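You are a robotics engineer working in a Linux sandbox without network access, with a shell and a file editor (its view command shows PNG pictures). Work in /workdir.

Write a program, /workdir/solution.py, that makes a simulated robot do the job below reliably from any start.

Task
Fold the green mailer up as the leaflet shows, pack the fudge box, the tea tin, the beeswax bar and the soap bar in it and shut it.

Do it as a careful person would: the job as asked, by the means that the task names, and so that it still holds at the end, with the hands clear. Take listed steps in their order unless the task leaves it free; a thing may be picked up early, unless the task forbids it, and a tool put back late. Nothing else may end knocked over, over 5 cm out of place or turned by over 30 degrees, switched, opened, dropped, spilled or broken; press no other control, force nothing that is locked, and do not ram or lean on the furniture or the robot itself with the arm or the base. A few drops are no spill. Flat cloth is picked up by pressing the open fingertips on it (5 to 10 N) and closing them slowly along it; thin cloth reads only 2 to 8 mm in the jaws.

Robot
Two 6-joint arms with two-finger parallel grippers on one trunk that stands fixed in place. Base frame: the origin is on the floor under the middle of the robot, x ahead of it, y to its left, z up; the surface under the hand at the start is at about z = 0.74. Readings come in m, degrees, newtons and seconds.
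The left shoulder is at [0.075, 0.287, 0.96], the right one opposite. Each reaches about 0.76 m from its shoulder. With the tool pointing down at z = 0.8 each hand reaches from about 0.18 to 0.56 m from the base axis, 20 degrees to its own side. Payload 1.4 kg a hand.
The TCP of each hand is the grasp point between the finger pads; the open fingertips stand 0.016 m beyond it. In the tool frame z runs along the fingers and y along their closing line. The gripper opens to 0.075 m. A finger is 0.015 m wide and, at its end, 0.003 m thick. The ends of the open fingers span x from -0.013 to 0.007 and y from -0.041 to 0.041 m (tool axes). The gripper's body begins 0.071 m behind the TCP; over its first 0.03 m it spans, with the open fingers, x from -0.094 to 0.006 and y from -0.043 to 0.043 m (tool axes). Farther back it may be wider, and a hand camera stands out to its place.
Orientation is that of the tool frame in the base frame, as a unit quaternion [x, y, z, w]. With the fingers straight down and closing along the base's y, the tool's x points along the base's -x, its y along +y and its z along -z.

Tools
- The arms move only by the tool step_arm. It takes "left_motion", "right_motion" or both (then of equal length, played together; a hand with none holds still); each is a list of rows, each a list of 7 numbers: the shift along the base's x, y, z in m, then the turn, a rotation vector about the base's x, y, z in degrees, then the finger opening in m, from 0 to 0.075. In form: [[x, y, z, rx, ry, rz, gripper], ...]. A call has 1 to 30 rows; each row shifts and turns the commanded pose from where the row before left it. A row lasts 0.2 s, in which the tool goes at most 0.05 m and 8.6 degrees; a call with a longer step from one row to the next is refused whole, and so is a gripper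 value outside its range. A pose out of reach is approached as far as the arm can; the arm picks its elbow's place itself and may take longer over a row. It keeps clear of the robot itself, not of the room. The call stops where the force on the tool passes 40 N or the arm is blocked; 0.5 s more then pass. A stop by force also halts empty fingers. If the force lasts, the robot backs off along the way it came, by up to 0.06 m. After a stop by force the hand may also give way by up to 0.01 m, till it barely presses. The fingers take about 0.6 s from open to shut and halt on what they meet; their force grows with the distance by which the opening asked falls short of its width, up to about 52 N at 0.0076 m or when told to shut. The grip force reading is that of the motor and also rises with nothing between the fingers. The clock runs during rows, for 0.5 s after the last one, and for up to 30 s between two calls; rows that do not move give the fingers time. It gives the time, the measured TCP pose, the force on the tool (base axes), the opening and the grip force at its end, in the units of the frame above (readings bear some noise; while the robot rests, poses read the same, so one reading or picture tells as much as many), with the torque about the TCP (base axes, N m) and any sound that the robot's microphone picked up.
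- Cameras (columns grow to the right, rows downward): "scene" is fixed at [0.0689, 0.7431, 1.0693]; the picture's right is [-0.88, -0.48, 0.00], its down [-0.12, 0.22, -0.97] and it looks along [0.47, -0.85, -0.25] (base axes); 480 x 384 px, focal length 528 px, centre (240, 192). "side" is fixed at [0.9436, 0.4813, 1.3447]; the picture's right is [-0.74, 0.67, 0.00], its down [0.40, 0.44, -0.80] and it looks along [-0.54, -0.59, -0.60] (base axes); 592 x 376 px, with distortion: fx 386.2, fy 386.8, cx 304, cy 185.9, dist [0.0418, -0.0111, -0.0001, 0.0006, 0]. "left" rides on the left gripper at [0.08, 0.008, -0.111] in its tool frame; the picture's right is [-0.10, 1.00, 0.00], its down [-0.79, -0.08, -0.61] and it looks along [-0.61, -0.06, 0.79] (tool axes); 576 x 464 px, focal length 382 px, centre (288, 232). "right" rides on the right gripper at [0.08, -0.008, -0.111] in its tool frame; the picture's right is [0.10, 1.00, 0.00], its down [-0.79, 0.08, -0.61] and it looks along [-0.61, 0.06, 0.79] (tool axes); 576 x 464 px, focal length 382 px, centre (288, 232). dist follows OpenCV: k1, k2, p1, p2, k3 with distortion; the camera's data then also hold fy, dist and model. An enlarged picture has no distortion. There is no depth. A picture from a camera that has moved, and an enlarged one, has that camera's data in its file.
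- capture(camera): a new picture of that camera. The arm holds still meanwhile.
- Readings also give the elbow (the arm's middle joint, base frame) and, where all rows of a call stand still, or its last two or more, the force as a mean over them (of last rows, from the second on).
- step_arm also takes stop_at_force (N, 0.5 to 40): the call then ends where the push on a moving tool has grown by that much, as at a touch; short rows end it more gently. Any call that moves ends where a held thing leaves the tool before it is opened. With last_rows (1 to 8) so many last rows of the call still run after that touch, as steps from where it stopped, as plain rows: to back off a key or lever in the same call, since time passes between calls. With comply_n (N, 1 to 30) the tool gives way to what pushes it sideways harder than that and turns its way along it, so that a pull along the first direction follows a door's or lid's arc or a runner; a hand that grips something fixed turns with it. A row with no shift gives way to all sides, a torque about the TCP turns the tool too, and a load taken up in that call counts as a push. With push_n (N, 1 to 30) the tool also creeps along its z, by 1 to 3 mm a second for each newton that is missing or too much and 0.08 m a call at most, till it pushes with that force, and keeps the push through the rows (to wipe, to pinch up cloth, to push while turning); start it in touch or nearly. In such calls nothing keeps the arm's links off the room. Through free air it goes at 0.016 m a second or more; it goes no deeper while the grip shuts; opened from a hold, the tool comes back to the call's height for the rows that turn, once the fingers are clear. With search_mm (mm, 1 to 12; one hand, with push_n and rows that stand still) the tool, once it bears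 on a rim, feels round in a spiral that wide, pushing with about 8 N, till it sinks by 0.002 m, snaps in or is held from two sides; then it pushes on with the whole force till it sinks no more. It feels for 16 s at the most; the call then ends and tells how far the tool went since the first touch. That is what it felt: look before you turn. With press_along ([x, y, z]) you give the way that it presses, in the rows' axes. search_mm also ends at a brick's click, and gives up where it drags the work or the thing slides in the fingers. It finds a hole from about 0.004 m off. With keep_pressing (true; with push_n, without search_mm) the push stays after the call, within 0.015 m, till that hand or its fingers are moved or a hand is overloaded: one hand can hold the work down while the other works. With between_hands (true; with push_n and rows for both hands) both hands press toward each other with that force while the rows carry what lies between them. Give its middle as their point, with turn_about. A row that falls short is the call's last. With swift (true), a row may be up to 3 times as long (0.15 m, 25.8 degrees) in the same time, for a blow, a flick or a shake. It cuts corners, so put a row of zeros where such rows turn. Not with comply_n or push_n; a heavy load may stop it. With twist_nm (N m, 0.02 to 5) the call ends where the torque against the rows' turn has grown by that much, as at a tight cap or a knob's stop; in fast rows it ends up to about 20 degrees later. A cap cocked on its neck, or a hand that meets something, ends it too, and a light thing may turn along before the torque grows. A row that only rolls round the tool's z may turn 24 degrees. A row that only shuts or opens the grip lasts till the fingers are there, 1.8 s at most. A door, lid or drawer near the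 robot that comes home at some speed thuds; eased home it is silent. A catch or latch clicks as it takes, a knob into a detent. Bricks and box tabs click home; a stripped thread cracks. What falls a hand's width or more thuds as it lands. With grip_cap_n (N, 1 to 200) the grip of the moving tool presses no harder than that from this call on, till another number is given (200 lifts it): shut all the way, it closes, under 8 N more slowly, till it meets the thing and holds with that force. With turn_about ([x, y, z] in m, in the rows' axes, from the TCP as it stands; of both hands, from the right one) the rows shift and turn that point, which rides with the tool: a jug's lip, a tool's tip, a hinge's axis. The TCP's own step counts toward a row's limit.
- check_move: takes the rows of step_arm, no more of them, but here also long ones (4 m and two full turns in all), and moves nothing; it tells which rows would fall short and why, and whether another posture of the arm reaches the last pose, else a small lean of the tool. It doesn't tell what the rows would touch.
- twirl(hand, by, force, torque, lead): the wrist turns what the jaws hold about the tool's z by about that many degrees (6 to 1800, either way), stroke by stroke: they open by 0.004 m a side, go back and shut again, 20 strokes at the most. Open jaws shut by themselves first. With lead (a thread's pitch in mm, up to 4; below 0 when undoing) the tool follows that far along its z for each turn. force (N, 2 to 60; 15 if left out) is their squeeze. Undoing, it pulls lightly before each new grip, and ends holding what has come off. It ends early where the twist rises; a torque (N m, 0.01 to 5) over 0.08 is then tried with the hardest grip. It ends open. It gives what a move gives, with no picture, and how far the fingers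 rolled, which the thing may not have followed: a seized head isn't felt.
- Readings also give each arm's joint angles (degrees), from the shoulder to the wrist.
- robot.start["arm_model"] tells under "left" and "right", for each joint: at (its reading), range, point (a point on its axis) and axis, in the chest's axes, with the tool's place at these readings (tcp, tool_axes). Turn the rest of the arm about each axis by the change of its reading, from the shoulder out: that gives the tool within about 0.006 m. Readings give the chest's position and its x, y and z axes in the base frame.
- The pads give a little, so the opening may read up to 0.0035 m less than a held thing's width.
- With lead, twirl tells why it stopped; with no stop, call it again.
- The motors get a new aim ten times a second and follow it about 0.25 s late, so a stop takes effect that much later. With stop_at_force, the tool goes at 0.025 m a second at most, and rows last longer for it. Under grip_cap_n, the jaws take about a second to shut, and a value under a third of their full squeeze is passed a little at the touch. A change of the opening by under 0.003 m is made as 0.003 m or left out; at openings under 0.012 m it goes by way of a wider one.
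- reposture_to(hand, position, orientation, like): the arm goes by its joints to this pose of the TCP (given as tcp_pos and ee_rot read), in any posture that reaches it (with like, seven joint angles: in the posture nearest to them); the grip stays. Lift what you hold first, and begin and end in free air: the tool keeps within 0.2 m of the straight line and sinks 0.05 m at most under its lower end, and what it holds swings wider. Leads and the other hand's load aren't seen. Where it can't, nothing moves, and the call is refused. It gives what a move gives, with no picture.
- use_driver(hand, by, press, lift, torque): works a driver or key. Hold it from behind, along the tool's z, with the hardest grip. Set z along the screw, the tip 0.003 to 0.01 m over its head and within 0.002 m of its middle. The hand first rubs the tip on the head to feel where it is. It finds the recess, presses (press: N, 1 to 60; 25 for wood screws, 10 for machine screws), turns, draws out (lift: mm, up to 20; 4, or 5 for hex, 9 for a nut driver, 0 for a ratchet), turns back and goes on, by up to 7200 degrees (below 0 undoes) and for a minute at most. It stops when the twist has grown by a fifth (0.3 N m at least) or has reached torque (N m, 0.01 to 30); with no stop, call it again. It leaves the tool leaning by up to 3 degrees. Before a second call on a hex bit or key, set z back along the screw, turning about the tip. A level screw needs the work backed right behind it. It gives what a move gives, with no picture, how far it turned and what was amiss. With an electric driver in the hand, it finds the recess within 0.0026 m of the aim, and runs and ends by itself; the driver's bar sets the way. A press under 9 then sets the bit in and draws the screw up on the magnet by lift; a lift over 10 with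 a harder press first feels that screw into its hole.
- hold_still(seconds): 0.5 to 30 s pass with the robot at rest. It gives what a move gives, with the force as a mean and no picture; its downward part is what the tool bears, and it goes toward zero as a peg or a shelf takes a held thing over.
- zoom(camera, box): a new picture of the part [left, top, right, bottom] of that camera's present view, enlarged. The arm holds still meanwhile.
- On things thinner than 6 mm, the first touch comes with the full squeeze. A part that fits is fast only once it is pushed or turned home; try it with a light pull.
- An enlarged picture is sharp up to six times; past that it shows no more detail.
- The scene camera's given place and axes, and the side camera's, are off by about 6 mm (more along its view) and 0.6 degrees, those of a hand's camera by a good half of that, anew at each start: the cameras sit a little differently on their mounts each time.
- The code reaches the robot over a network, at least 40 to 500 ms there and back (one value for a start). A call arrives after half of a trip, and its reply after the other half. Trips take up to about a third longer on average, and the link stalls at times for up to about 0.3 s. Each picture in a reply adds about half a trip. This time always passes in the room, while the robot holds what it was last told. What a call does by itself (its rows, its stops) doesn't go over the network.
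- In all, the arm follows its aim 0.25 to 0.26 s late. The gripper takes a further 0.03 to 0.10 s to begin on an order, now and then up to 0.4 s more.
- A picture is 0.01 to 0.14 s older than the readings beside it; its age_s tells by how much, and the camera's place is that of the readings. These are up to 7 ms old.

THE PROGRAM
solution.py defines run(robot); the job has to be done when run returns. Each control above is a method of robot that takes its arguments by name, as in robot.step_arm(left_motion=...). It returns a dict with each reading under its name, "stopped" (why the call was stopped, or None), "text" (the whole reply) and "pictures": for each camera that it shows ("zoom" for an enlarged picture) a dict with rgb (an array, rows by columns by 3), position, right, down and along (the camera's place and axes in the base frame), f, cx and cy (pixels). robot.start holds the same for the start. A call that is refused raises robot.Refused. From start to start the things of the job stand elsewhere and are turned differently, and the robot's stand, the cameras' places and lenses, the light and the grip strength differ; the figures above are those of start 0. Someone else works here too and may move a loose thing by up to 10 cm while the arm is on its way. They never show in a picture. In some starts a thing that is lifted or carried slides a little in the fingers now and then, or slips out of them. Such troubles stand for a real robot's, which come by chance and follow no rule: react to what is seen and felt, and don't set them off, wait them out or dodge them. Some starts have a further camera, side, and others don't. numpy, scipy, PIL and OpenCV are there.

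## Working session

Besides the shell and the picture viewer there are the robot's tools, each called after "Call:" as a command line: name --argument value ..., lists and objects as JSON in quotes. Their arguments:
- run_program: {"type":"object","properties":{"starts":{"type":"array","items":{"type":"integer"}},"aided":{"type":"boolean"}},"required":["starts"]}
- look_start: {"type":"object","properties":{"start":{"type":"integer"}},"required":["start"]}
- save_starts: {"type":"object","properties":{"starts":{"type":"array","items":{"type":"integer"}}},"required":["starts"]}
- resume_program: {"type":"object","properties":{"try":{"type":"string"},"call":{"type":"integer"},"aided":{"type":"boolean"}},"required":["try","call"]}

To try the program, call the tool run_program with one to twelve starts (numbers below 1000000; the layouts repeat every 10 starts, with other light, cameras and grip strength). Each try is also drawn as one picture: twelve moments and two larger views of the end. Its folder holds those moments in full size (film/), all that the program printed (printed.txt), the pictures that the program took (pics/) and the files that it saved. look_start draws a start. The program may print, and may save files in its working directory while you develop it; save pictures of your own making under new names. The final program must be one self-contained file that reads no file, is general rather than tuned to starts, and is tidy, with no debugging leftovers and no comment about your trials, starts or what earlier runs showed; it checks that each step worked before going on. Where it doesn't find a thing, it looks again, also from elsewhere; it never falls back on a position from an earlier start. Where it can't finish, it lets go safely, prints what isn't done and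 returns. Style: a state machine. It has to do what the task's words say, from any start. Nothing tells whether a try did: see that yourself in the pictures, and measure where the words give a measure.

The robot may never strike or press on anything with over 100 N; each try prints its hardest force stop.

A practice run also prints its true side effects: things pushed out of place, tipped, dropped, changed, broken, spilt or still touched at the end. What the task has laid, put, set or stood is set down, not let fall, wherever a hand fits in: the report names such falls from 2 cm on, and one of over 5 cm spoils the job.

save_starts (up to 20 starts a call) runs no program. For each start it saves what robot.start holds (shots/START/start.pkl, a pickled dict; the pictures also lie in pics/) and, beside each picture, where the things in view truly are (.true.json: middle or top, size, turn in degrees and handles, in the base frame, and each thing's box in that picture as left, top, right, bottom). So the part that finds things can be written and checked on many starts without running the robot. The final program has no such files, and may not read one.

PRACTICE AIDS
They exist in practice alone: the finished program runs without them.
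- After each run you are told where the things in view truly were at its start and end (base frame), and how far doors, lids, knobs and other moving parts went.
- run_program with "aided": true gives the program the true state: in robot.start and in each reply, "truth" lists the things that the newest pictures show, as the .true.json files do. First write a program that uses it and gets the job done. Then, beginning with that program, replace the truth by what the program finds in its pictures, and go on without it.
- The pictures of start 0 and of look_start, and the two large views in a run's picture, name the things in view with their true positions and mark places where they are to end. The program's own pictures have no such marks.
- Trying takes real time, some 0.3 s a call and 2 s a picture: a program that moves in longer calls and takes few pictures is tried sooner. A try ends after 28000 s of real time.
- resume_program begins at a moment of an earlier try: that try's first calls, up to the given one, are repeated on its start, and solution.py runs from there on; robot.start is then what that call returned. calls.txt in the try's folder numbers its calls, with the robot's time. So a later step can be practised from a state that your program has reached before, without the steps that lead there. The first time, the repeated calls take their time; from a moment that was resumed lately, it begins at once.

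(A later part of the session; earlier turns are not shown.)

```bash
cd /workdir/dev; cat a_math.py b_arm.py c_mailer.py e_rig.py
```

```text
import re
from collections import Counter, namedtuple
from contextlib import suppress
from functools import cached_property, partial
from itertools import product

import cv2
import numpy as np
from scipy.spatial import cKDTree
from scipy.spatial.transform import Rotation

# ---------------------------------------------------------------- geometry

X, Y, Z = np.eye(3)
MM = 0.001
CUBE = np.array([(x, y, z) for x in (-1, 1) for y in (-1, 1) for z in (-1, 1)])


def vec(*values):
    return np.array(values, float)


def unit(v):
    return v / np.linalg.norm(v)


def rot(v):
    """Rotation matrix of a rotation vector in radians."""
    return cv2.Rodrigues(np.asarray(v, float))[0]


def turn(axis, degrees):
    return rot(np.asarray(axis, float) * np.radians(degrees))


def rotvec(matrix):
    return Rotation.from_matrix(matrix).as_rotvec()


def orthonormal(matrix):
    u, _, vt = np.linalg.svd(matrix)
    return u @ vt


def wrap(degrees):
    return (degrees + 180) % 360 - 180


def polar(degrees):
    return vec(np.cos(np.radians(degrees)), np.sin(np.radians(degrees)), 0)


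def azimuth(v):
    return np.degrees(np.arctan2(v[1], v[0]))


def aim(heading, lean=0.0, bank=0.0):
    """Tool axes with the fingers' sloping edge toward `heading`.

    The fingers point down, then forward by `lean` and to the left by `bank` (degrees).
    """
    return turn(Z, heading) @ turn(X, bank) @ turn(Y, -lean) @ np.diag([-1.0, 1.0, -1.0])


class Frame:
    """A rigid placement: an origin and axes (the columns of a matrix)."""

    def __init__(self, origin=(0, 0, 0), axes=np.eye(3)):
        self.origin, self.axes = np.array(origin, float), axes

    def __matmul__(self, other):
        if isinstance(other, Frame):
            return Frame(self @ other.origin, self.axes @ other.axes)
        return np.asarray(other) @ self.axes.T + self.origin

    def inverse(self):
        return Frame(-self.origin @ self.axes, self.axes.T)

    def shifted(self, by):
        return Frame(self.origin + by, self.axes)

    def nudged(self, step):
        """Shifted by step[:3] and turned about its origin by the rotation vector step[3:]."""
        return Frame(self.origin + step[:3], rot(step[3:]) @ self.axes)

    def minus(self, other):
        """The step that nudges `other` into this frame."""
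        return np.r_[self.origin - other.origin, rotvec(self.axes @ other.axes.T)]

    def blend(self, other, share):
        return self.nudged(share * other.minus(self))

    @property
    def yaw(self):
        return azimuth(self.axes[:, 0])


def swing(point, axis, degrees):
    """The motion that turns about a line."""
    axes = turn(axis, degrees)
    return Frame(point - axes @ point, axes)


# ---------------------------------------------------------------- the arms

SIDE = {"left": 1, "right": -1}
JOINTS = [0, 1, 3, 4, 5, 6]
TIP = Frame((0, 0, 0.016))
WRIST = vec(-0.044, 0, -0.182)
OPEN, SHUT = 0.075, 0.0
TRUNK = vec(0.162, 0.85)                          # the x and z of the trunk's upper front edge
STIFFNESS = vec(80, 80, 80, 10, 10, 10)           # N m per radian, joint by joint
DRAG = np.radians([0.2, 0.8, 0.55, 0.33, 0.38, 0.48])  # how far a joint trails its command
FLEX = np.radians([0.06, 0.05, 0.1, 0.66, 0.6, 0.6])    # radians per N m, unseen by the readings
LINK_MASS = (1.2, 0.9, 0.6, 0.8)

# The arm's error terms and their spreads: joint zeros, sag, backlash, base and camera mount.
ZERO, SAG, LASH, BASE, MOUNT = (slice(6 * k, 6 * k + 6) for k in range(5))
ERROR_SPREAD = np.r_[np.radians([0.7, 0.7, 0.7, 3, 3, 3]), np.radians([0.01, 0.06, 0.1, 0.4, 0.3, 0.01]),
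                     np.radians([0.1] * 6), [0.015] * 3, np.radians([0.8] * 3),
                     [0.003] * 3, np.radians([0.4] * 3)]


def finger_hulls(gap):
    """Convex pieces of the fingers and their rail, in the fingertip frame."""
    sections = [(0.0, -0.006, 0.003), (-0.018, -0.022, 0.007), (-0.046, -0.05, 0.014),
                (-0.066, -0.094, 0.023), (-0.088, -0.094, 0.023)]
    hulls = [[(x, side * (gap / 2 + y), z) for z, back, thick in pair for x in (0.006, back) for y in (0, thick)]
             for side in (1, -1) for pair in zip(sections, sections[1:])]
    hulls.append([(x, y, z) for x in (0.008, -0.096) for y in (-0.05, 0.05) for z in (-0.074, -0.106)])
    return np.array(hulls)


class Arm:
    """One arm: its kinematics as read, and the errors that lie between reading and truth."""

    def __init__(self, name, start):
        model, chest = start["arm_model"][name], vec(*start["chest position"])
        self.name, self.side = name, SIDE[name]
        self.at = np.radians(model["at"])[JOINTS]
        self.range = np.radians(model["range"])[JOINTS]
        self.points = np.array(model["point"])[JOINTS] + chest
        self.axes = np.array([unit(a) for a in np.array(model["axis"])[JOINTS]])
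        self.rest = Frame(model["tcp"] + chest, orthonormal(np.array(model["tool_axes"]).T)) @ TIP
        self.error = np.zeros(30)
        self.read(start)
        self.mount = self.reading.inverse() @ camera_frame(start["pictures"][name])
        self.lose_track()
        self.sense, self.trim, self.drag = np.zeros(6), np.zeros(6), DRAG.copy()
        self.doubt = np.tile(np.diag(np.radians([0.4, 0.2]) ** 2), (6, 1, 1))
        self.grip = self.gap

    def lose_track(self):
        """Take the readings for the command, which is not known exactly."""
        self.sent, self.command, self.wanted = self.reading, self.q.copy(), self.q.copy()
        self.load = np.zeros(6)

    def read(self, reply):
        name = self.name
        self.reading = Frame(reply[name + "_tcp_pos"], Rotation.from_quat(reply[name + "_ee_rot"]).as_matrix()) @ TIP
        self.q = self.solve(self.reading, np.radians(reply[name + "_joint angles"])[JOINTS])[0]
        self.gap = reply[name + "_finger_gap"]

    def chain(self, q):
        """The fingertip frame, and each joint's point and axis, at joint angles q."""
        axes, shift = np.eye(3), np.zeros(3)
        points, lines = np.empty((6, 3)), np.empty((6, 3))
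        for j, (line, point, angle) in enumerate(zip(self.axes, self.points, q - self.at)):
            points[j], lines[j] = axes @ point + shift, axes @ line
            axes = axes @ rot(line * angle)
            shift = points[j] - axes @ point
        return Frame(shift, axes) @ self.rest, points, lines

    def jacobian(self, q):
        tip, points, lines = self.chain(q)
        return tip, np.vstack([np.cross(lines, tip.origin - points).T, lines.T])

    def solve(self, goal, q, offset=0.0):
        """Joint angles for a fingertip frame, and by how much they miss it (m); at a joint's end the turn gives way."""
        weight, (low, high) = vec(1, 1, 1, 0.05, 0.05, 0.05), self.range.T + offset + [[0.01], [-0.01]]
        for _ in range(40):
            tip, jacobian = self.jacobian(q)
            miss, jacobian = goal.minus(tip) * weight, jacobian * weight[:, None]
            step = np.zeros(6)
            for _ in range(2):
                jacobian = jacobian * ~((q <= low) & (step < 0) | (q >= high) & (step > 0))
                step = np.linalg.solve(jacobian.T @ jacobian + 1e-6 * np.eye(6), miss @ jacobian)
            if np.abs(step).max() < 2e-5:
                break
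            q = np.clip(q + step * min(1, 0.4 / np.abs(step).max()), low, high)
        return q, np.linalg.norm(miss)

    def gravity(self, q):
        tip, points, lines = self.chain(q)
        centres = [points[1:3].mean(0), points[2:4].mean(0), points[4], tip @ vec(-0.044, 0, -0.116)]
        weights = 9.8 * np.array(LINK_MASS)[:, None] * (np.arange(6) <= np.array([[1], [2], [3], [5]]))
        arms = np.array(centres)[:, None] - points
        return (weights * (arms[..., 0] * lines[:, 1] - arms[..., 1] * lines[:, 0])).sum(0)

    def footing(self, error):
        axes = rot(error[BASE][3:])
        return Frame(self.points[0] - axes @ self.points[0] + error[BASE][:3], axes)

    def true_tip(self, q, lag, error, torque=None):
        torque = self.gravity(q) if torque is None else torque
        bent = q + error[ZERO] + error[SAG] * torque + error[LASH] * np.tanh(lag / 0.002)
        return self.footing(error) @ self.chain(bent)[0]

    def true_mount(self, error):
        return self.mount.nudged(error[MOUNT])

    @property
    def tip(self):
        """Where the fingertips truly are."""
        return self.true_tip(self.q - self.flex(self.q, self.load), self.command - self.q, self.error)

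    @property
    def goal(self):
        """Where the fingertips are meant to be."""
        return self.true_tip(self.wanted - self.flex(self.wanted, self.load), np.zeros(6), self.error)

    @property
    def miss(self):
        """How far the fingertips are from their goal (m); a degree counts as a good millimetre and a half."""
        step = self.tip.minus(self.goal)
        return max(np.linalg.norm(step[:3]), np.linalg.norm(step[3:]) / 11)

    @property
    def push(self):
        """The force that the fingertips exert, judged by how far the joints stay behind."""
        levers = self.jacobian(self.q)[1][:3].T / STIFFNESS[:, None]
        return self.load[:3] + np.linalg.lstsq(levers, self.wanted - self.q, rcond=None)[0]

    def hulls(self):
        """Convex pieces that hold the whole arm."""
        tip, (_, shoulder, elbow, knuckle, motor, _) = self.tip, self.chain(self.q)[1]
        wrist, palm, eye = tip @ np.array([WRIST, (-0.044, 0, -0.125), self.mount.origin])
        limbs = [(shoulder, elbow, 0.06), (elbow, knuckle, 0.06), (knuckle, wrist, 0.04), (wrist, palm, 0.032),
                 (wrist, wrist + 0.07 * unit(motor - wrist), 0.034), (palm, eye, 0.007), (eye, eye, 0.025)]
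        return [*(tip @ finger_hulls(self.gap)), *(np.r_[a + r * CUBE, b + r * CUBE] for a, b, r in limbs)]

    def flex(self, q, load):
        """How far the links bend back behind the joints' readings under a load."""
        return FLEX * (load @ self.jacobian(q)[1]) if load.any() else 0

    def angles_for(self, goal, near=None, load=np.zeros(6)):
        """The joint readings that put the fingertips truly at `goal`, and the miss (m)."""
        near = self.wanted if near is None else near
        offset = self.error[ZERO] + self.error[SAG] * self.gravity(near)
        q, miss = self.solve(self.footing(self.error).inverse() @ goal, near + offset, offset)
        return q - self.error[ZERO] - self.error[SAG] * self.gravity(q - offset) + self.flex(q, load), miss

    def sweep(self, end, count):
        """Joint angles on the way to `end`, lifted where the fingertips would sag."""
        way = np.linspace(self.wanted, end, count + 1)
        tips = [self.chain(q)[0] for q in way]
        heights = np.linspace(tips[0].origin[2], tips[-1].origin[2], count + 1)
        return [self.solve(tip.shifted((height - tip.origin[2]) * Z), q)[0] if height > tip.origin[2] + 0.001 else q
                for q, tip, height in zip(way, tips, heights)][1:]

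    def learn(self):
        """In free air: revise each joint's offset and drag from where it has come to rest."""
        short = self.wanted - self.q
        for j, sense in enumerate(self.sense):
            doubt, cause = self.doubt[j] + np.diag(np.radians([0.1, 0.05]) ** 2), vec(1, sense)
            gain = doubt @ cause / (cause @ doubt @ cause + np.radians(0.12) ** 2)
            self.doubt[j] = doubt - np.outer(gain, cause @ doubt)
            self.trim[j], self.drag[j] = (self.trim[j], self.drag[j]) + gain * np.clip(short[j], -0.015, 0.015)
        self.drag = np.clip(self.drag, 0.3 * DRAG, 2 * DRAG)
        self.sense = np.where(np.abs(short) > 0.001, np.sign(short), self.sense)

    def outreach(self, frame):
        """The frame, tilted away from the shoulder as far as the arm needs to reach it in comfort."""
        axis = np.cross(unit((frame.origin - self.points[0]) * vec(1, 1, 0)), Z)
        tilted = [Frame(frame.origin, turn(axis, tilt) @ frame.axes) for tilt in range(0, 52, 3)]
        return max(tilted, key=lambda option: min(self.slack(option), 8))

    def posture(self, goal):
        """As angles_for, whatever the arm's present posture."""
        bearing = -self.side * azimuth(goal @ WRIST - self.points[0])
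        seeds = [np.radians([bearing, 40, 80, 50, yaw, roll]) for yaw in (45, 90, 135) for roll in (-80, 0, 80)]
        return self.angles_for(goal, max(seeds, key=lambda q: np.trace(self.chain(q)[0].axes.T @ goal.axes)))

    def slack(self, goal):
        """The least distance of a joint from its end at `goal` (degrees); negative if out of reach."""
        q, miss = self.posture(goal)
        if miss > 0.0002:
            return -1000 * miss
        return np.degrees(min(np.abs(q[:, None] - self.range).min(), q[2] - np.radians(50)))

    def comfort(self, goal):
        """The slack at `goal`, or less if the hand comes near the trunk."""
        parts = goal @ np.array([self.mount.origin, WRIST, (-0.08, 0.04, -0.09), (-0.08, -0.04, -0.09)])
        room = np.hypot(*np.maximum(parts[:, ::2] - TRUNK, 0).T).min() - 0.04
        return min(self.slack(goal), room / 0.003)


# ---------------------------------------------------------------- the mailer
# Its frame: the origin under the middle of the floor, x to its right side, y toward the lid.

TABLE = 0.74
CARD = 2.9 * MM
FRONT_Y, BACK_Y, SIDE_X, EAR_X, WALL = -0.0665, 0.0665, 0.1083, 0.105, 0.0632
LID_Y, TUCK_Y, WING_X, INNER = 0.1297, 0.259, 0.0972, 0.0607
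CREASE_STIFFNESS = {"front": 1.0, "back": 1.0, "lid": 0.6, "tuck": 0.65, "ear": 0.27, "side": 0.65, "wing": 0.25}


def springback(angle):
    """Where a crease comes to rest after it was bent to `angle`."""
    return max(0.565 * (angle - 8), 0)


def resistance(kind, angle, most=0):
    """The moment that holds a crease at `angle` when it has been bent to `most` before."""
    return CREASE_STIFFNESS[kind] * np.radians(max(angle - springback(max(angle, most)), 0))


def mirrored(half):
    return half + [(-x, y) for x, y in half[::-1] if x]


def panel_table():
    """Each panel's name, parent, a point of its crease, the way it extends, and its outline (mm)."""
    panels = [
        ("floor", None, (0, 0), (0, 1), mirrored([(108.3, -66.5), (108.3, 66.5)])),
        ("front", "floor", (0, -66.5), (0, -1), mirrored(
            [(0, -118.5), (4, -119.3), (7.8, -121.7), (10.2, -125.3), (11, -129.5), (105.3, -129.5), (105.3, -66.5)])),
        ("back", "floor", (0, 66.5), (0, 1), mirrored([(105.3, 66.5), (105.3, 129.7)])),
        ("lid", "back", (0, 129.7), (0, 1), mirrored([(97.2, 129.7), (97.2, 259.3)])),
        ("tuck", "lid", (0, 259.3), (0, 1), mirrored(
            [(92, 259.3), (92, 296), (90.5, 303.5), (86, 310), (79.5, 314.3), (72, 315.8)]))]
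    ear = [(105.3, 69.5), (163.5, 69.5), (166.5, 72.5), (166.5, 112), (143, 124.5), (105.3, 126.8)]
    wing = [(97.2, 131.4), (104, 132.5), (112, 136.5), (120, 142.3), (128, 150.5), (135, 159.5),
            (150.3, 187), (150.3, 234), (97.2, 252.8)]
    for hand, s in SIDE.items():
        for name, parent, crease, outline in (
< truncated lines 337-386 >
...s index at points of the flat blank, -1 beside it."""
        cell = np.clip((xy - self.CORNER) / self.CELL, 0, vec(2079, 1919)).astype(int)
        return self.map[cell[..., 1], cell[..., 0]].astype(int) - 1


PATTERN = Pattern()


class Mailer:
    """The mailer's place and the angles of its creases (degrees; 90 is folded)."""

    def __init__(self, frame, angles=None):
        self.frame = frame
        self.angles = dict.fromkeys(PATTERN.names, 0.0) | (angles or {})

    def bent(self, angles):
        return Mailer(self.frame, self.angles | angles)

    def rocked(self, degrees):
        """With the floor tilted up about the back crease by that much."""
        hinge, axes = self.frame @ vec(0, BACK_Y, 0), turn(Z, self.frame.yaw)
        level = Frame(vec(*hinge[:2], TABLE) - axes @ vec(0, BACK_Y, 0), axes)
        return Mailer(level @ swing(vec(0, BACK_Y, CARD / 2), X, -degrees), self.angles)

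    @property
    def tilt(self):
        return -np.degrees(np.arcsin(self.frame.axes[2, 1]))

    def panels(self):
        """For each panel, the motion that takes its flat place to its place in the room."""
        frames = [self.frame]
        for k, name in enumerate(PATTERN.names[1:], 1):
            frames.append(frames[PATTERN.parent[k]] @ swing(PATTERN.crease[k], PATTERN.axis[k], self.angles[name]))
        return frames

    def panel(self, name):
        return self.panels()[PATTERN.names.index(name)]

    def flap(self, name, angle=None):
        """A flap's frame, at its own angle or another: x along its crease, y out across it, z off its inner face.

        Flaps that mirror each other get frames that do, so some of these are left-handed.
        """
        k = PATTERN.names.index(name)
        out = np.cross(Z, PATTERN.axis[k])
        along = X if out[1] else -Y if "front" in name else Y
        lying = Frame(PATTERN.crease[k], np.c_[along, out, Z])
        return self.bent({} if angle is None else {name: angle}).panel(name) @ lying

    def corners(self):
        return np.concatenate([frame @ np.c_[outline, np.zeros(len(outline))]
                               for frame, outline in zip(self.panels(), PATTERN.outlines)])

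    def hem(self):
        """Points on the card, a little inside the panels' edges."""
        inner = np.c_[PATTERN.edge - 0.004 * PATTERN.outward, np.zeros(len(PATTERN.edge))]
        return np.concatenate([frame @ inner[PATTERN.owner == k][::8] for k, frame in enumerate(self.panels())])

    def visible_edges(self, eye):
        """Edge points of the faces seen from `eye`: places, outward directions, tangents and panels."""
        frames = self.panels()
        origins, axes = np.array([f.origin for f in frames]), np.array([f.axes for f in frames])
        eyes = np.einsum("kji,kj->ki", axes, eye - origins)
        facing = eyes[:, 2] > CARD / 2
        keep = (PATTERN.neighbour < 0) | (facing[PATTERN.neighbour] != facing[PATTERN.owner])
        owner, outward = PATTERN.owner[keep], PATTERN.outward[keep]
        local = np.c_[PATTERN.edge[keep], CARD * facing[owner]]
        points = np.einsum("nij,nj->ni", axes[owner], local) + origins[owner]
        sight = points - eye
        seen = np.abs((sight * axes[owner, :, 2]).sum(1)) > 0.1 * np.linalg.norm(sight, axis=1)
        for k in range(len(frames)):
            rays = sight @ axes[k]
            share = (CARD / 2 - eyes[k, 2]) / np.where(np.abs(rays[:, 2]) < 1e-9, 1e-9, rays[:, 2])
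            hit = PATTERN.panel_at(eyes[k, :2] + share[:, None] * rays[:, :2]) == k
            seen &= ~(hit & (share > 0) & (share < 0.998) & (owner != k))
        plane = axes[owner[seen], :, :2]
        return (points[seen], np.einsum("nij,nj->ni", plane, outward[seen]),
                np.einsum("nij,nj->ni", plane, outward[seen][:, ::-1] * [-1, 1]), owner[seen])


# ---------------------------------------------------------------- the robot

HIGH = 0.975
JOINT_STEP = np.radians([5, 5, 6, 8, 8, 8])


class Trouble(Exception):
    """A step did not work."""


class Stop:
    """A point on a hand's way: the fingertips' frame, their opening, and the force they should exert."""

    def __init__(self, frame, grip=None, force=(0, 0, 0), torque=(0, 0, 0)):
        self.frame = Frame(frame.origin, frame.axes * [1, np.sign(np.linalg.det(frame.axes)), 1])
        self.grip, self.load = grip, np.r_[force, torque].astype(float)


def raised(stop, height):
    return Stop(stop.frame.shifted(height * Z), stop.grip)


def withdrawn(stop, length):
    return Stop(stop.frame @ Frame((0, 0, -length)), stop.grip)


class Rig:
    """Moves the arms by their true fingertip frames, and takes pictures with corrected cameras."""

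    def __init__(self, robot):
        self.robot = robot
        self.arms = {name: Arm(name, robot.start) for name in SIDE}
        self.left, self.right = self.arms.values()
        self.fixed = {name: {k: v for k, v in picture.items() if k != "rgb"} | {"size": picture["rgb"].shape[1::-1]}
                      for name, picture in robot.start["pictures"].items() if name not in SIDE}
        self.corrections = {name: np.zeros(6) for name in self.fixed}
        self.clicks, self.table_colours = 0, {}

    def other(self, arm):
        return self.right if arm is self.left else self.left

    def absorb(self, reply):
        self.clicks += sum(line.count("click") for line in reply["text"].splitlines() if line.startswith("heard"))
        for arm in self.arms.values():
            arm.read(reply)

    def row(self, arm, angles, grip, load):
        """The row that takes the arm's command on to a new aim."""
        arm.sense = np.clip(arm.sense + (angles - arm.wanted) / 0.004, -1, 1)
        arm.wanted, arm.grip, arm.load = angles, grip, load
        jacobian = arm.jacobian(arm.wanted)[1]
        command = arm.wanted + arm.trim + arm.drag * arm.sense + jacobian.T @ arm.load / STIFFNESS
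        arm.command = np.clip(command, arm.range[:, 0] + 0.005, arm.range[:, 1] - 0.005)
        frame = arm.chain(arm.command)[0]
        step = (frame @ TIP.inverse()).minus(arm.sent @ TIP.inverse())
        arm.sent = frame
        return np.r_[step[:3], np.degrees(step[3:]), arm.grip]

    def send(self, aims, **options):
        """Take the arms through their aims (joint angles, opening, load), a row each; tells how many were passed."""
        rows, origin = {arm.name + "_motion": [] for arm in aims}, []
        for count, together in enumerate(zip(*aims.values())):
            steps = [self.row(arm, *aim) for arm, aim in zip(aims, together)]
            parts = int(max(max(np.linalg.norm(s[:3]) / 0.048, np.linalg.norm(s[3:6]) / 8.4) for s in steps)) + 1
            origin += [count] * parts
            for motion, step in zip(rows.values(), steps):
                motion += [[*map(float, step[:6] / parts), float(step[6])]] * parts
        for i in range(0, len(origin), 30):
            reply = self.robot.step_arm(**{name: motion[i:i + 30] for name, motion in rows.items()}, **options)
            self.absorb(reply)
            lost = re.search(r"row (\d+) \((\w+) hand\).*left the tool", reply["stopped"] or "")
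            if lost and (self.arms[lost[2]].grip > 0 or self.arms[lost[2]].gap > 0.0008):
                for arm in self.arms.values():
                    arm.sent = arm.reading
                return origin[min(i + int(lost[1]), len(origin)) - 1]
            if reply["stopped"] or "out of reach" in reply["text"]:
                for arm in self.arms.values() if reply["stopped"] else aims:
                    arm.lose_track()
                raise Trouble(f"the arm stopped short: {reply['stopped'] or 'out of reach'}")
        return origin[-1] + 1

    def move(self, ways, speed=0.15, rest=1, **options):
        """Take each arm through its stops; the arms pass their stops together. `speed` is in m/s."""
        ways = {arm: way if isinstance(way, list) else [way] for arm, way in ways.items()}
        plans = {arm: [] for arm in ways}
        lasts = {arm: Stop(arm.goal, arm.grip, *arm.load.reshape(2, 3)) for arm in ways}
        for stops in zip(*ways.values()):
            count = 1
            for last, stop in zip(lasts.values(), stops):
                step = stop.frame.minus(last.frame)
                length = max(np.linalg.norm(step[:3]), 0.2 * np.linalg.norm(step[3:]), 0.003 * np.linalg.norm(stop.load - last.load))
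                length = max(length, abs(stop.grip - last.grip) / 2 if stop.grip and last.grip else 0)
                count = max(count, int(np.ceil(length / (0.2 * speed) - 0.05)))
            for arm, stop in zip(ways, stops):
                last, plan = lasts[arm], plans[arm]
                grip = last.grip if stop.grip is None else stop.grip
                for share in np.arange(1, count + 1) / count:
                    load = last.load + share * (stop.load - last.load)
                    q, miss = arm.angles_for(last.frame.blend(stop.frame, share), plan[-1][0] if plan else None, load)
                    if miss > 0.012 and share == 1:
                        raise Trouble(f"the {arm.name} hand cannot reach {stop.frame.origin.round(3)}")
                    plan.append((q, last.grip + share * (grip - last.grip) if grip and last.grip else grip, load))
                lasts[arm] = Stop(stop.frame, grip, *stop.load.reshape(2, 3))
        self.play(plans, rest, **options)

    def travel(self, stops, rest=0):
        """Swing each arm to a stop through free air, joint by joint."""
        for arm in stops:
            self.resume(arm)
        ends = {arm: arm.posture(stop.frame) for arm, stop in stops.items()}
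        if any(miss > 0.008 for _, miss in ends.values()):
            raise Trouble("a hand cannot reach its place")
        count = 1 + int(max(np.abs((q - arm.wanted) / JOINT_STEP).max() for arm, (q, _) in ends.items()))
        self.play({arm: [(q, arm.grip if stops[arm].grip is None else stops[arm].grip, np.zeros(6))
                         for q in arm.sweep(end, count)] for arm, (end, _) in ends.items()}, rest)

    def play(self, plans, rest, **options):
        """Run through each arm's aims and stay for `rest` rows; go on where open fingers have merely lost touch."""
        plans = {arm: plan + plan[-1:] * rest for arm, plan in plans.items()}
        for _ in range(4):
            total, passed = len(next(iter(plans.values()))), self.send(plans, **options)
            if passed == total:
                return
            plans = {arm: plans.get(arm, [(arm.wanted, arm.grip, arm.load)] * total)[passed:] for arm in self.arms.values()}
        raise Trouble("the fingers keep losing touch")

    def resume(self, arm, beyond=0.004):
        """In free air: give an arm that is astray its command outright, since rows that fall short leave that unknown."""
        if arm.miss >= beyond:
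            arm.sent = arm.chain(arm.command)[0]
            tcp = arm.sent @ TIP.inverse()
            self.absorb(self.robot.reposture_to(
                hand=arm.name, position=tcp.origin.tolist(), orientation=Rotation.from_matrix(tcp.axes).as_quat().tolist(),
                like=np.degrees(np.insert(arm.command, 2, 0)).tolist()))

    def settle(self, *arms, within=0.001):
        """In free air: correct the commands till the fingertips are where they are wanted."""
        before = {arm: (arm.trim.copy(), arm.drag.copy()) for arm in arms}
        for arm in arms:
            self.resume(arm)
        for _ in range(4):
            astray = [arm for arm in arms if arm.miss > within]
            if not astray:
                return
            for arm in astray:
                arm.learn()
            self.play({arm: [(arm.wanted, arm.grip, arm.load)] for arm in astray}, 1)
        if max(arm.miss for arm in arms) > 0.006:
            for arm in arms:
                arm.trim, arm.drag = before[arm]
            raise Trouble("something is in the way of a hand")

    def pinch(self, spots, back=0.045, aside=0.0, rise=0.03):
        """Bring each hand's open fingers from `back` and `aside` round the card at its spot, and shut them on it."""
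        ready = {arm: Stop(withdrawn(spot, back).frame.shifted(aside * arm.side * Y), spot.grip) for arm, spot in spots.items()}
        self.travel({arm: raised(withdrawn(spot, 0.005), rise) for arm, spot in ready.items()})
        self.move(ready, 0.15, rest=2)
        self.settle(*spots, within=0.003)
        self.move(spots, 0.08)
        self.move({arm: Stop(spot.frame, SHUT) for arm, spot in spots.items()}, rest=4)
        self.check_pinch(*spots)

    def check_pinch(self, *arms):
        for arm in arms:
            if not 0.0009 < arm.gap < 0.007:
                raise Trouble(f"the {arm.name} hand has not got the card")

    def back_off(self):
        """Unload and open the low hands, and draw them out and up."""
        spots = {arm: Stop(arm.tip if arm.load.any() else arm.goal, np.clip(arm.gap + 0.008, 0.03, OPEN))
                 for arm in self.arms.values() if arm.goal.origin[2] < HIGH - 0.005 or arm.gap < 0.02}
        if spots:
            self.move(spots, 0.1, rest=3, grip_cap_n=200)
        for arm, spot in spots.items():
            out = withdrawn(spot, 0.05)
            for stop in (out, raised(out, np.clip(HIGH - out.frame.origin[2], 0, 0.08))):
                with suppress(Trouble):
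                    self.move({arm: stop}, 0.1, rest=0)

    def look(self, arm):
        """A view from the arm's own camera; it notes the joints, for learning the arm's errors."""
        picture = self.robot.capture(camera=arm.name)["pictures"][arm.name]
        arm.q = arm.solve(camera_frame(picture) @ arm.mount.inverse(), arm.q)[0]
        view = View(picture, arm.tip @ arm.true_mount(arm.error), (0.0015, np.radians(0.3)))
        view.q, view.lag, view.gap = arm.q.copy(), arm.command - arm.q, arm.gap
        view.hide(arm.tip @ finger_hulls(arm.gap), 16)
        view.hide(self.other(arm).hulls(), 6)
        if arm.name not in self.table_colours:
            self.table_colours[arm.name] = view.lightest_wood()
        view.table_colour = self.table_colours[arm.name]
        return view

    def watch(self, name, points=None):
        """A view from a fixed camera, enlarged to hold `points`."""
        camera = self.fixed[name]
        frame = camera_frame(camera).nudged(self.corrections[name])
        box = np.r_[0, 0, camera["size"]]
        if points is not None:
            local = frame.inverse() @ points
            pixels = local[:, :2] / np.maximum(local[:, 2:], 0.05) * camera["f"] + [camera["cx"], camera["cy"]]
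            low, high = np.maximum(pixels.min(0) - 8, 0), np.minimum(pixels.max(0) + 8, camera["size"])
            if (high - low > 20).all():
                box = np.r_[low, high]
        picture = self.robot.zoom(camera=name, box=[int(b) for b in box])["pictures"]["zoom"]
        view = View(picture, frame, (0.001, np.radians(0.1)))
        view.hide(self.left.hulls() + self.right.hulls(), 6)
        return view
```

```bash
cd /workdir; diff /tmp/dev_093/h_fold.py dev/h_fold.py; diff /tmp/dev_095/j_lid.py dev/j_lid.py; cat lb lg lv lw; nproc
```

```text
6c6,9
< WORKPLACE = Frame((0.38, 0, TABLE), turn(Z, -90))
---
> WORKPLACE = Frame((0.379, 0, TABLE), turn(Z, -90))
> NEAR_PLACE = WORKPLACE.shifted(-0.019 * X)    # for the back ears, which are the hardest to reach
> LID_PLACE = WORKPLACE.shifted(-0.007 * X)
> LOOKOUTS = [(0.33, 0.27, 70), (0.36, 0.3, 55), (0.31, 0.24, 45)]    # x, y and heading
46,48c49,52
< # The way of the finger that rolls an inner wall: the roll, its reach along the wall, the hand's bank, its offset, its force.
< ROLL = [(62, 38, 42, 3, 1.7), (85, 38, 30, 2, 2), (105, 38, 20, 2, 2.3), (122, 38, 12, 1, 2.5), (138, 46, 8, 1, 2.7),
<         (152, 54, 5, 0, 2.5), (162, 56, 3, 0, 1.5)]
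---
> # The way of the finger that rolls an inner wall: the roll, its reach along the wall, the hand's bank and its offset.
> # It slides down the wall all the while, which makes the narrow top strip turn with it.
> ROLL = [(42, 24, 45, 3), (62, 28, 42, 3), (85, 33, 30, 2), (105, 38, 20, 2), (122, 44, 12, 1), (138, 49, 8, 1), (152, 54, 5, 0), (162, 56, 3, 0)]
> ROLL_AGAIN = [(105, 18, 25, 2), (122, 24, 14, 1), (138, 32, 8, 1), (152, 44, 5, 0), (162, 56, 3, 0)]
68,72c72,73
<     def __init__(self, rig, mailer):
<         self.rig, self.mailer = rig, mailer
< 
<     def lookout(self, arm):
<         return Stop(Frame((0.33, arm.side * 0.27, HIGH), aim(-arm.side * 70, 14)), OPEN)
---
>     def __init__(self, rig):
>         self.rig, self.mailer, self.vain_looks, self.locked = rig, None, 0, set()
76c77
<         rig = self.rig
---
>         rig, doubts = self.rig, [name for name in doubts if name not in self.locked]
80c81
<         if found[1] < 0.42:
---
>         if found.share < 0.42:
84,87c85,93
<             found = max(found, refit(views, elsewhere, doubts, rocking), key=lambda result: result[1])
<         if found[1] < 0.2:
<             raise Trouble("the mailer is not to be made out")
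<         self.mailer = found[0]
---
>             found = best_of(found, refit(views, elsewhere, doubts, rocking))
>         self.confirm_sight(found.share > 0.2)
>         self.mailer = found.mailer
>         return views
> 
>     def lookout(self, arm):
>         """Where a hand stands back to look; a little elsewhere after each look in vain."""
>         x, y, heading = LOOKOUTS[self.vain_looks % len(LOOKOUTS)]
>         return Stop(Frame((x, arm.side * y, HIGH), aim(-arm.side * heading, 14)), OPEN)
91a98,102
>     def confirm_sight(self, seen):
>         self.vain_looks = 0 if seen else self.vain_looks + 1
>         if not seen:
>             raise Trouble("the mailer is not to be made out")
> 
94c105
<         self.observe(doubts, cameras, rocking)
---
>         return self.observe(doubts, cameras, rocking)
151c162
<         rig = self.rig
---
>         rig, place = self.rig, self.mailer.rocked(0).frame
155a167,168
>             if np.linalg.norm(self.mailer.rocked(0).frame.origin - place.origin) > 0.03:
>                 raise Trouble("the blank has moved")
162c175
<     def fold_front(self, lift=62, most=130):
---
>     def fold_front(self, lift=67, most=130):
170c183
<         def lifted(tilt, angle=45, most=0):
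---
>         def lifted(tilt, angle=42, most=0):
173c186
<             return loaded(pinching(state, arm, angle, 65, 30, 33, SHUT).frame, SHUT, force, [(state.flap("front"), moment)])
---
>             return loaded(pinching(state, arm, angle, 65, held, 33, SHUT).frame, SHUT, force, [(state.flap("front"), moment)])
178,180c191,198
<         rig.move({arm: pinch(62, 30, SHUT, 0.35, 5)}, 0.08, rest=3)
<         rig.move({arm: [lifted(20, 55), lifted(35, 48), lifted(48), lifted(lift)]}, 0.1, rest=2)
<         rig.move({arm: [lifted(45, most=lift), lifted(springback(lift), most=lift)]}, 0.1)
---
>         for out in (30, 24, 18):    # till the floor is felt on the table, which tells where the wall is held
>             rig.move({arm: pinch(62, out, SHUT, 0.35, 5)}, 0.06, rest=3)
>             if arm.push[2] < -9:
>                 break
>         rig.check_pinch(arm)
>         held = np.clip((mailer.flap("front", 62).inverse() @ arm.tip.origin)[1] / MM, 16, 45)
>         rig.move({arm: [lifted(20, 55), lifted(35, 48), lifted(50), lifted(lift)]}, 0.1, rest=2)
>         rig.move({arm: [lifted(48, most=lift), lifted(springback(lift), most=lift)]}, 0.1)
183,184c201,202
<         rig.move({arm: [lifted(12, 52, lift), pinch(62, 30, SHUT, 0.35, 5)]}, 0.1)
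<         rig.move({arm: [pinch(angle, 30, SHUT, min(0.8, angle / 120), min(16, angle / 6)) for angle in np.linspace(70, most, 6)]}, 0.1, rest=2)
---
>         rig.move({arm: [lifted(12, 52, lift), lifted(4, 58, lift), pinch(62, held, SHUT, 0.35, 5)]}, 0.1)
>         rig.move({arm: [pinch(angle, held, SHUT, min(0.8, angle / 120), min(16, angle / 6)) for angle in np.linspace(70, most, 6)]}, 0.1, rest=2)
186,187c204,205
<         rig.move({arm: [pinch(rest + 25, 30, SHUT, 0.45, 12), pinch(rest + 10, 30, SHUT, 0.2, 7), pinch(rest, 30, SHUT, 0, 2)]}, 0.1)
<         rig.move({arm: pinch(rest, 30, 0.04)}, 0.1, rest=3)
---
>         rig.move({arm: [pinch(rest + 25, held, SHUT, 0.45, 12), pinch(rest + 10, held, SHUT, 0.2, 7), pinch(rest, held, SHUT, 0, 2)]}, 0.1)
>         rig.move({arm: pinch(rest, held, 0.04)}, 0.1, rest=3)
232d249
<         placed = Mailer(WORKPLACE, mailer.angles)
243c260
<             mailer = placed if way is start[0] and wall == "back" else mailer
---
>             mailer = Mailer(NEAR_PLACE, mailer.angles) if wall == "back" else mailer
245c262
<         mailer = placed
---
>         mailer = Mailer(WORKPLACE if wall == "back" else NEAR_PLACE, mailer.angles)
260c277,278
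<         self.overfold("front", [[(max(-self.mailer.tilt, 0) / 2, 75), (0, 82), (0, 92)]])
---
>         landing = [[(self.mailer.tilt / 2, 72), (3, 75)], [(0.1, 77)]] if self.mailer.tilt > 4 else []
>         self.overfold("front", landing + [[(0, 78), (0, 84), (0, 92)]])
365,367c383,405
<         """Swing the outer wall up against the ears and start the inner wall over it."""
<         self.rig.move({arm: [self.rolling(arm, outer, roll, 38, 45, 3, force) for outer, roll, force in
<                              ((50, 10, 0.7), (70, 16, 1), (88, 22, 1.2), (90, 42, 1.4))]}, 0.08)
---
>         """Swing a raised side flap up against the ears; returns the rest of the way for rolling it."""
>         rig, (outer, top, inner) = self.rig, (self.mailer.angles[f"{arm.name} {part}"] for part in ("outer", "top", "inner"))
>         if top + inner < 55:
>             rig.travel({arm: raised(self.rolling(arm, outer - 3, 0, 85, off=15), 0.03)})
>             rig.move({arm: [self.rolling(arm, outer - 3, 0, reach, off=14) for reach in (80, 34)]}, 0.1, rest=2)
>             rig.move({arm: [self.rolling(arm, *pose, 45, 3, force) for *pose, force in ((50, 10, 32, 1), (70, 16, 27, 2), (88, 22, 22, 3))]}, 0.08)
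>             return ROLL
>         spot = self.cupping(arm, outer, 55, OPEN, 6) if outer < 75 else Stop(self.rolling(arm, 90, 176, 46, 0).frame, 0.035)
>         rig.travel({arm: raised(withdrawn(spot, 0.07), 0.02)})
>         rig.move({arm: withdrawn(spot, 0.06)}, 0.1, rest=2)
>         rig.settle(arm, within=0.003)
>         rig.move({arm: spot}, 0.08)
>         if outer >= 75:
>             return []
>         rig.move({arm: [self.cupping(arm, (outer + 88) / 2, 48, OPEN, 0, 3), self.cupping(arm, 88, 35, 0.07, 0, 6)]}, 0.08)
>         return ROLL_AGAIN
> 
>     def cupping(self, arm, outer, bank, gap, off, force=0.0):
>         """One fingertip on a side flap's outer wall, the other above its curled inner wall."""
>         flap, lying = (self.mailer.rocked(0).flap(arm.name + " outer", angle) for angle in (outer, 0))
>         axes, tip = lying.axes @ turn(X, -bank), flap @ vec(-0.008, 0.038, -CARD / 2 - (2 + off) * MM)
>         frame, push = Frame(tip - gap / 2 * axes[:, 1], axes @ aim(0, 24)), force * flap.axes[:, 2]
>         return Stop(frame, gap, push, np.cross(tip - frame.origin, push))
369,370c407,408
<     def end_roll(self, arm):
<         """Roll the inner wall down, squeeze the double wall at its foot, and stroke the tabs into their slots."""
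---
>     def end_roll(self, arm, way):
>         """Roll the inner wall down, squeeze the double wall at its foot, and stroke the tabs home; tells whether both clicked."""
372,374c410,414
<         rig.move({arm: [self.rolling(arm, 90, *pose) for pose in ROLL]}, 0.08)
<         foot, clicks = self.rolling(arm, 90, 176, 56, 0).frame, rig.clicks
<         for _ in range(3):
---
>         if way:
>             rig.move({arm: [self.rolling(arm, 90, *pose, 110 / pose[1]) for pose in way]}, 0.08)
>         clicks = rig.clicks
>         for reach, grip, push in ((53, 10, 18), (46, 14, 26), (46, 18, 30)):
>             foot = self.rolling(arm, 90, 176, reach, 0).frame
376,377c416,420
<             rig.move({arm: Stop(foot, SHUT)}, rest=2, grip_cap_n=10)
<             rig.move({arm: [Stop(foot.shifted(-0.002 * Z), SHUT, -18 * Z)] * 3 + [Stop(foot, SHUT)]})
---
>             rig.move({arm: Stop(foot, SHUT)}, rest=2, grip_cap_n=grip)
>             rig.move({arm: [Stop(foot.shifted(-0.002 * Z), SHUT, -push * Z)] * 3 + [Stop(foot, SHUT)]})
>             if rig.clicks < clicks + 2:
>                 rig.move({arm: Stop(foot, SHUT)}, rest=3, grip_cap_n=200)
>             rig.move({arm: Stop(foot, 0.03)}, rest=2, grip_cap_n=200)
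380c423
<         rig.move({arm: Stop(foot, 0.03)}, rest=2, grip_cap_n=200)
---
>             rig.move({arm: Stop(self.rolling(arm, 90, 176, 46, 0).frame, 0.03)}, rest=2)
402,404c445,451
<         """Raise a side's outer wall, roll its inner wall in and lock it; tells whether both tabs clicked."""
<         rig, other = self.rig, self.rig.other(arm)
<         if self.mailer.angles[other.name + " inner"] > 60:
---
>         """Raise a side's outer wall, roll its inner wall in and lock it.
> 
>         Till the first side is locked the back wall leans in, and the other hand has to hold it upright.
>         """
>         rig, other, angles = self.rig, self.rig.other(arm), self.mailer.angles
>         first, lying = not self.locked, angles[arm.name + " outer"] < 25
>         if lying:
406,412c453,456
<             rig.move({arm: self.rolling(arm, 90, 42, 38, 45, 3, 1.4), other: self.front_pinch(other, SHUT, 89, down=10)}, 0.08)
<         else:
<             if self.mailer.angles[arm.name + " outer"] < 25:
<                 self.raise_side(arm)
<                 self.lower_side(arm)
<                 self.release(other)
<                 self.survey((arm.name + " outer", "front", "back"))
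---
>         if lying and first:
>             self.lower_side(arm)
>             return self.release(other)
>         if first:
414,417c458
<             outer = self.mailer.angles[arm.name + " outer"] - 3
<             rig.travel({arm: raised(self.rolling(arm, outer, 0, 85, off=15), 0.03)})
<             rig.move({arm: [self.rolling(arm, outer, 0, 80, off=15), self.rolling(arm, outer, 0, 38, off=13)]}, 0.1, rest=2)
<             self.begin_roll(arm)
---
>             way = self.begin_roll(arm)
419,420c460,469
<         locked = self.end_roll(arm)
<         if self.mailer.angles[other.name + " inner"] < 60:
---
>         elif lying:
>             way = ROLL
>             rig.move({arm: self.rolling(arm, 89, 22, 22, 45, 3, 3), other: self.front_pinch(other, SHUT, 89, down=10)}, 0.08)
>         else:
>             rig.pinch({other: self.front_pinch(other, 0.04, angles["front"])})
>             rig.move({other: self.front_pinch(other, SHUT, 89, down=10)}, 0.08)
>             way = self.begin_roll(arm)
>         if self.end_roll(arm, way):
>             self.locked.add(arm.name + " outer")
>         if first:
423d471
<         return locked
42,67d41
<     def finish_tuck(self, most):
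<         """Hold the lid up by a wing; push the tuck flap down and squeeze it nearly flat, so that it springs back to square."""
<         rig, arm, other, now = self.rig, self.rig.right, self.rig.left, self.mailer.angles["tuck"]
<         rig.pinch({other: self.wing_pinch(other, self.mailer.angles["left wing"], 0.04, 0.09)}, rise=0)
<         self.mailer = self.mailer.bent({"lid": 0})
<         backward = self.mailer.frame.axes[:, 1]
< 
<         def at(angle, reach, bank, off=0.0, clear=0.0, force=0.0, down=0.0):
<             return self.straddling("tuck", angle, 20, reach, bank, 180, np.interp(angle, [92, 130], [52, 45]), off, clear, force, down)
< 
<         def prop(force):
<             return Stop(self.wing_pinch(other, 0, SHUT, 0.09).frame, SHUT, force * backward - 2 * Z)
< 
<         rig.move({other: prop(0)}, 0.05)
<         rig.travel({arm: raised(at(now, 40, 10, 15, 8), 0.02)})
<         rig.move({arm: at(now, 42, 15, 12, 8)}, 0.1, rest=2)
<         rig.settle(arm, within=0.003)
<         for way, force in ((at(now, 44, 15, 0, 8, 0, 1), 1), (at(max(now, 70), 44, 18, 0, 8, 0, 3), 1.5), (at(85, 44, 20, 0, 6, 0, 4.5), 2),
<                            (at(100, 44, 20, 0, 3, 0, 5), 1), (at(115, 44, 20, 0, 1, 0, 5), 0), (at(130, 44, 18, 0, 0, 0, 4), 0),
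<                            (at(most, 45, 8, 0, 0, 0, 2), 0)):
<             rig.move({arm: way, other: prop(force)}, 0.06, rest=2)
<         rig.move({arm: [at(125, 44, 18, 0, 2), at(100, 42, 20, 0, 6), at(85, 42, 20, 8, 8)]}, 0.08)
<         rig.move({arm: raised(at(85, 42, 12, 12, 8), 0.035)}, 0.12, rest=0)
<         self.mailer = self.mailer.bent({"tuck": springback(most)})
<         self.release(other)
< 
84c58
<     def finish_wings(self, most=166):
---
>     def finish_wings(self, most=156):
104c78,81
<         """Hold the lid by its corner with the tuck flap squeezed in, swing it into the box and press it home."""
---
>         """Push the tuck flap in while the lid swings, squeeze it, and guide it behind the front wall.
> 
>         The flap is bent no further than needed, since it is its spring that holds the lid shut.
>         """
105a83
>         lid, tuck = start.angles["lid"], start.angles["tuck"]
107c85
<         def corner(lid, tuck=113, bank=28, off=0.0, clear=0.0, down=2.5):
---
>         def corner(lid, tuck=113, reach=29, bank=28, off=0.0, clear=0.0, force=0.0, down=2.5):
109c87
<             return self.straddling("tuck", tuck, 20, 29, bank, 180, np.interp(lid, [5, 30], [52, 42]), off, clear, 0, down)
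---
>             return self.straddling("tuck", tuck, 20, reach, bank, 180, np.interp(lid, [5, 30], [52, 42]), off, clear, force, down)
111,117c89,90
<         def press(lid, bank, gap, down):
<             mailer = start.rocked(0).bent({"lid": lid, "tuck": 95})
<             flush = mailer.flap("tuck", 0)
<             axes, tip = flush.axes @ turn(X, -90 - bank), flush @ vec(0.02, -0.027, -CARD / 2)
<             stop = Stop(Frame(tip + gap / 2 * (flush.axes @ turn(X, -bank))[:, 2], axes @ aim(180, 42)), gap, -down * Z)
<             stop.mailer = mailer
<             return stop
---
>         def pushed(lid_share, tuck_share, *pose):
>             return corner(lid + lid_share * max(44 - lid, 8), tuck + tuck_share * (113 - tuck), *pose)
119,121c92,93
<         lid, tuck = start.angles["lid"], start.angles["tuck"]
<         rig.travel({arm: raised(corner(lid, tuck, 12, 12, 8, 0), 0.03)})
<         rig.move({arm: corner(lid, tuck, 18, 10, 8, 0)}, 0.1, rest=2)
---
>         rig.travel({arm: raised(corner(lid, tuck, 36, 12, 12, 8, 0, 0), 0.03)})
>         rig.move({arm: corner(lid, tuck, 36, 15, 10, 8, 0, 0)}, 0.1, rest=2)
123,132c95,130
<         rig.move({arm: [corner(lid, tuck, 20, 0, 5, 0), corner(lid + 3, 106, 22, 0, 1, 2), corner(lid + 8, 113, 24)]}, 0.05, rest=2)
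<         for angles in ((20, 30), (40, 50), (58,), (65,), (71,)):
<             if angles[0] > lid + 8:
<                 rig.move({arm: [corner(angle) for angle in angles]}, 0.06, rest=2)
<         rig.move({arm: [press(73, 45, 0.04, 4), press(74, 65, 0.04, 4), press(75, 78, 0.03, 4)]}, 0.06, rest=2)
<         for lid, gap, down in ((80, 0.014, 5), (85, 0.014, 7), (90, 0.014, 12), (90, 0.014, 20)):
<             rig.move({arm: press(lid, lid + 6, gap, down)}, 0.05, rest=2)
<         rig.move({arm: [press(90, 96, 0.014, 0), press(86, 92, 0.014, 0)]}, 0.05, rest=2)
<         rig.move({arm: raised(press(86, 92, 0.014, 0), 0.08)}, 0.1, rest=0)
<         self.mailer = start.bent({"lid": 90, "tuck": 90})
---
>         for way in ([(0, 0, 36, 16, 0, 8, 0, 1), (0.3, 0.1, 36, 18, 0, 8, 0, 1.5)], [(0.58, 0.27, 35, 20, 0, 7, 1, 2)],
>                     [(0.78, 0.5, 33, 22, 0, 5, 2, 2)], [(0.92, 0.76, 31, 25, 0, 2, 2, 2.5)], [(1, 1)]):
>             rig.move({arm: [pushed(*pose) for pose in way]}, 0.06, rest=2)
>         for angle in (52, 59, 65, 71):
>             if angle > self.mailer.angles["lid"]:
>                 rig.move({arm: corner(angle)}, 0.06, rest=2)
>         if (arm.tip.origin - arm.goal.origin)[2] > 0.012:
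>             raise Trouble("a flap has caught on a wall")
>         self.mailer = start
>         rig.move({arm: [self.on_lid(73, 45, 0.04, 4), self.on_lid(74, 65, 0.04, 4), self.on_lid(75, 78, 0.03, 4)]}, 0.06, rest=2)
>         self.press_home()
> 
>     def on_lid(self, lid, bank, gap, down):
>         """One fingertip on the lid near its front edge."""
>         mailer = self.mailer.rocked(0).bent({"lid": lid, "tuck": 95})
>         flush = mailer.flap("tuck", 0)
>         axes, tip = flush.axes @ turn(X, -90 - bank), flush @ vec(0.02, -0.027, -CARD / 2)
>         stop = Stop(Frame(tip + gap / 2 * (flush.axes @ turn(X, -bank))[:, 2], axes @ aim(180, 42)), gap, -down * Z)
>         stop.mailer = mailer
>         return stop
> 
>     def press_home(self):
>         rig, arm = self.rig, self.rig.right
>         for lid, down in ((80, 5), (85, 7), (90, 12), (90, 18)):
>             rig.move({arm: self.on_lid(lid, lid + 6, 0.014, down)}, 0.05, rest=2)
>         clear = self.on_lid(86, 92, 0.014, 0)
>         rig.move({arm: [self.on_lid(90, 96, 0.014, 0), clear]}, 0.05, rest=2)
>         rig.move({arm: raised(clear, 0.08)}, 0.1, rest=0)
>         self.mailer = self.mailer.bent({"lid": 90, "tuck": 90})
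> 
>     def press_lid(self):
>         """Press down a lid whose flaps are in the box already."""
>         over = self.on_lid(75, 81, 0.014, 0)
>         self.rig.travel({self.rig.right: raised(over, 0.05)})
>         self.rig.move({self.rig.right: over}, 0.08)
>         self.press_home()
#!/bin/sh
# very brief log: states, troubles, jumps
for d in $(ls -d /workdir/runs/$1*); do echo "# $(basename $d)"; grep -v '^  \[[0-9]*\] \.\|stops so far\|^ see\|^ loc\|^ put\|^ tour\|blank [0-9]\|click, click' $d/log.txt | sed 's/  */ /g; s/^== //; s/ @/@/' | cut -c1-${2:-130} | awk '{ if ($0 ~ /^[a-z_]*@[0-9]*$/) { split($0,a,"@"); if (a[1]==last) printf ",%s", a[2]; else printf " %s", $0; last=a[1]; nl=1 } else { if (nl) print ""; print; nl=0; last="" } } END {print ""}'; done
#!/bin/sh
# brief log of a run: lg [pattern] [width]
for d in $(ls -d /workdir/runs/${1:-$(ls /workdir/runs | tail -1 | cut -c1-3)}*); do echo "# $(basename $d)"; grep -v '^  \[[0-9]*\] \.\|stops so far' $d/log.txt | sed 's/  */ /g' | cut -c1-${2:-200}; done
#!/bin/sh
# full log between two calls: lv pattern from to [width]
d=$(ls -d /workdir/runs/$1* | tail -1); awk -v a=$2 -v b=$3 '{ if (match($0,/[\[@][0-9]+[\] ]/) && RSTART<22 && $0 !~ /^ (loc|put|scan|see)/) n=substr($0,RSTART+1,RLENGTH-2)+0; if (n>=a && n<=b) print }' $d/log.txt | sed 's/  */ /g; s/\[ /[/g' | cut -c1-${4:-220}
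#!/bin/sh
# verbose log without the side walls' angles
/workdir/lv $1 $2 $3 400 | sed -E 's/ (LfE|LbE|RfE|RbE|Louter|Router|Ltop|Rtop|Linner|Rinner|front|back)=[0-9()-]*//g' | cut -c1-${4:-190}
2
```

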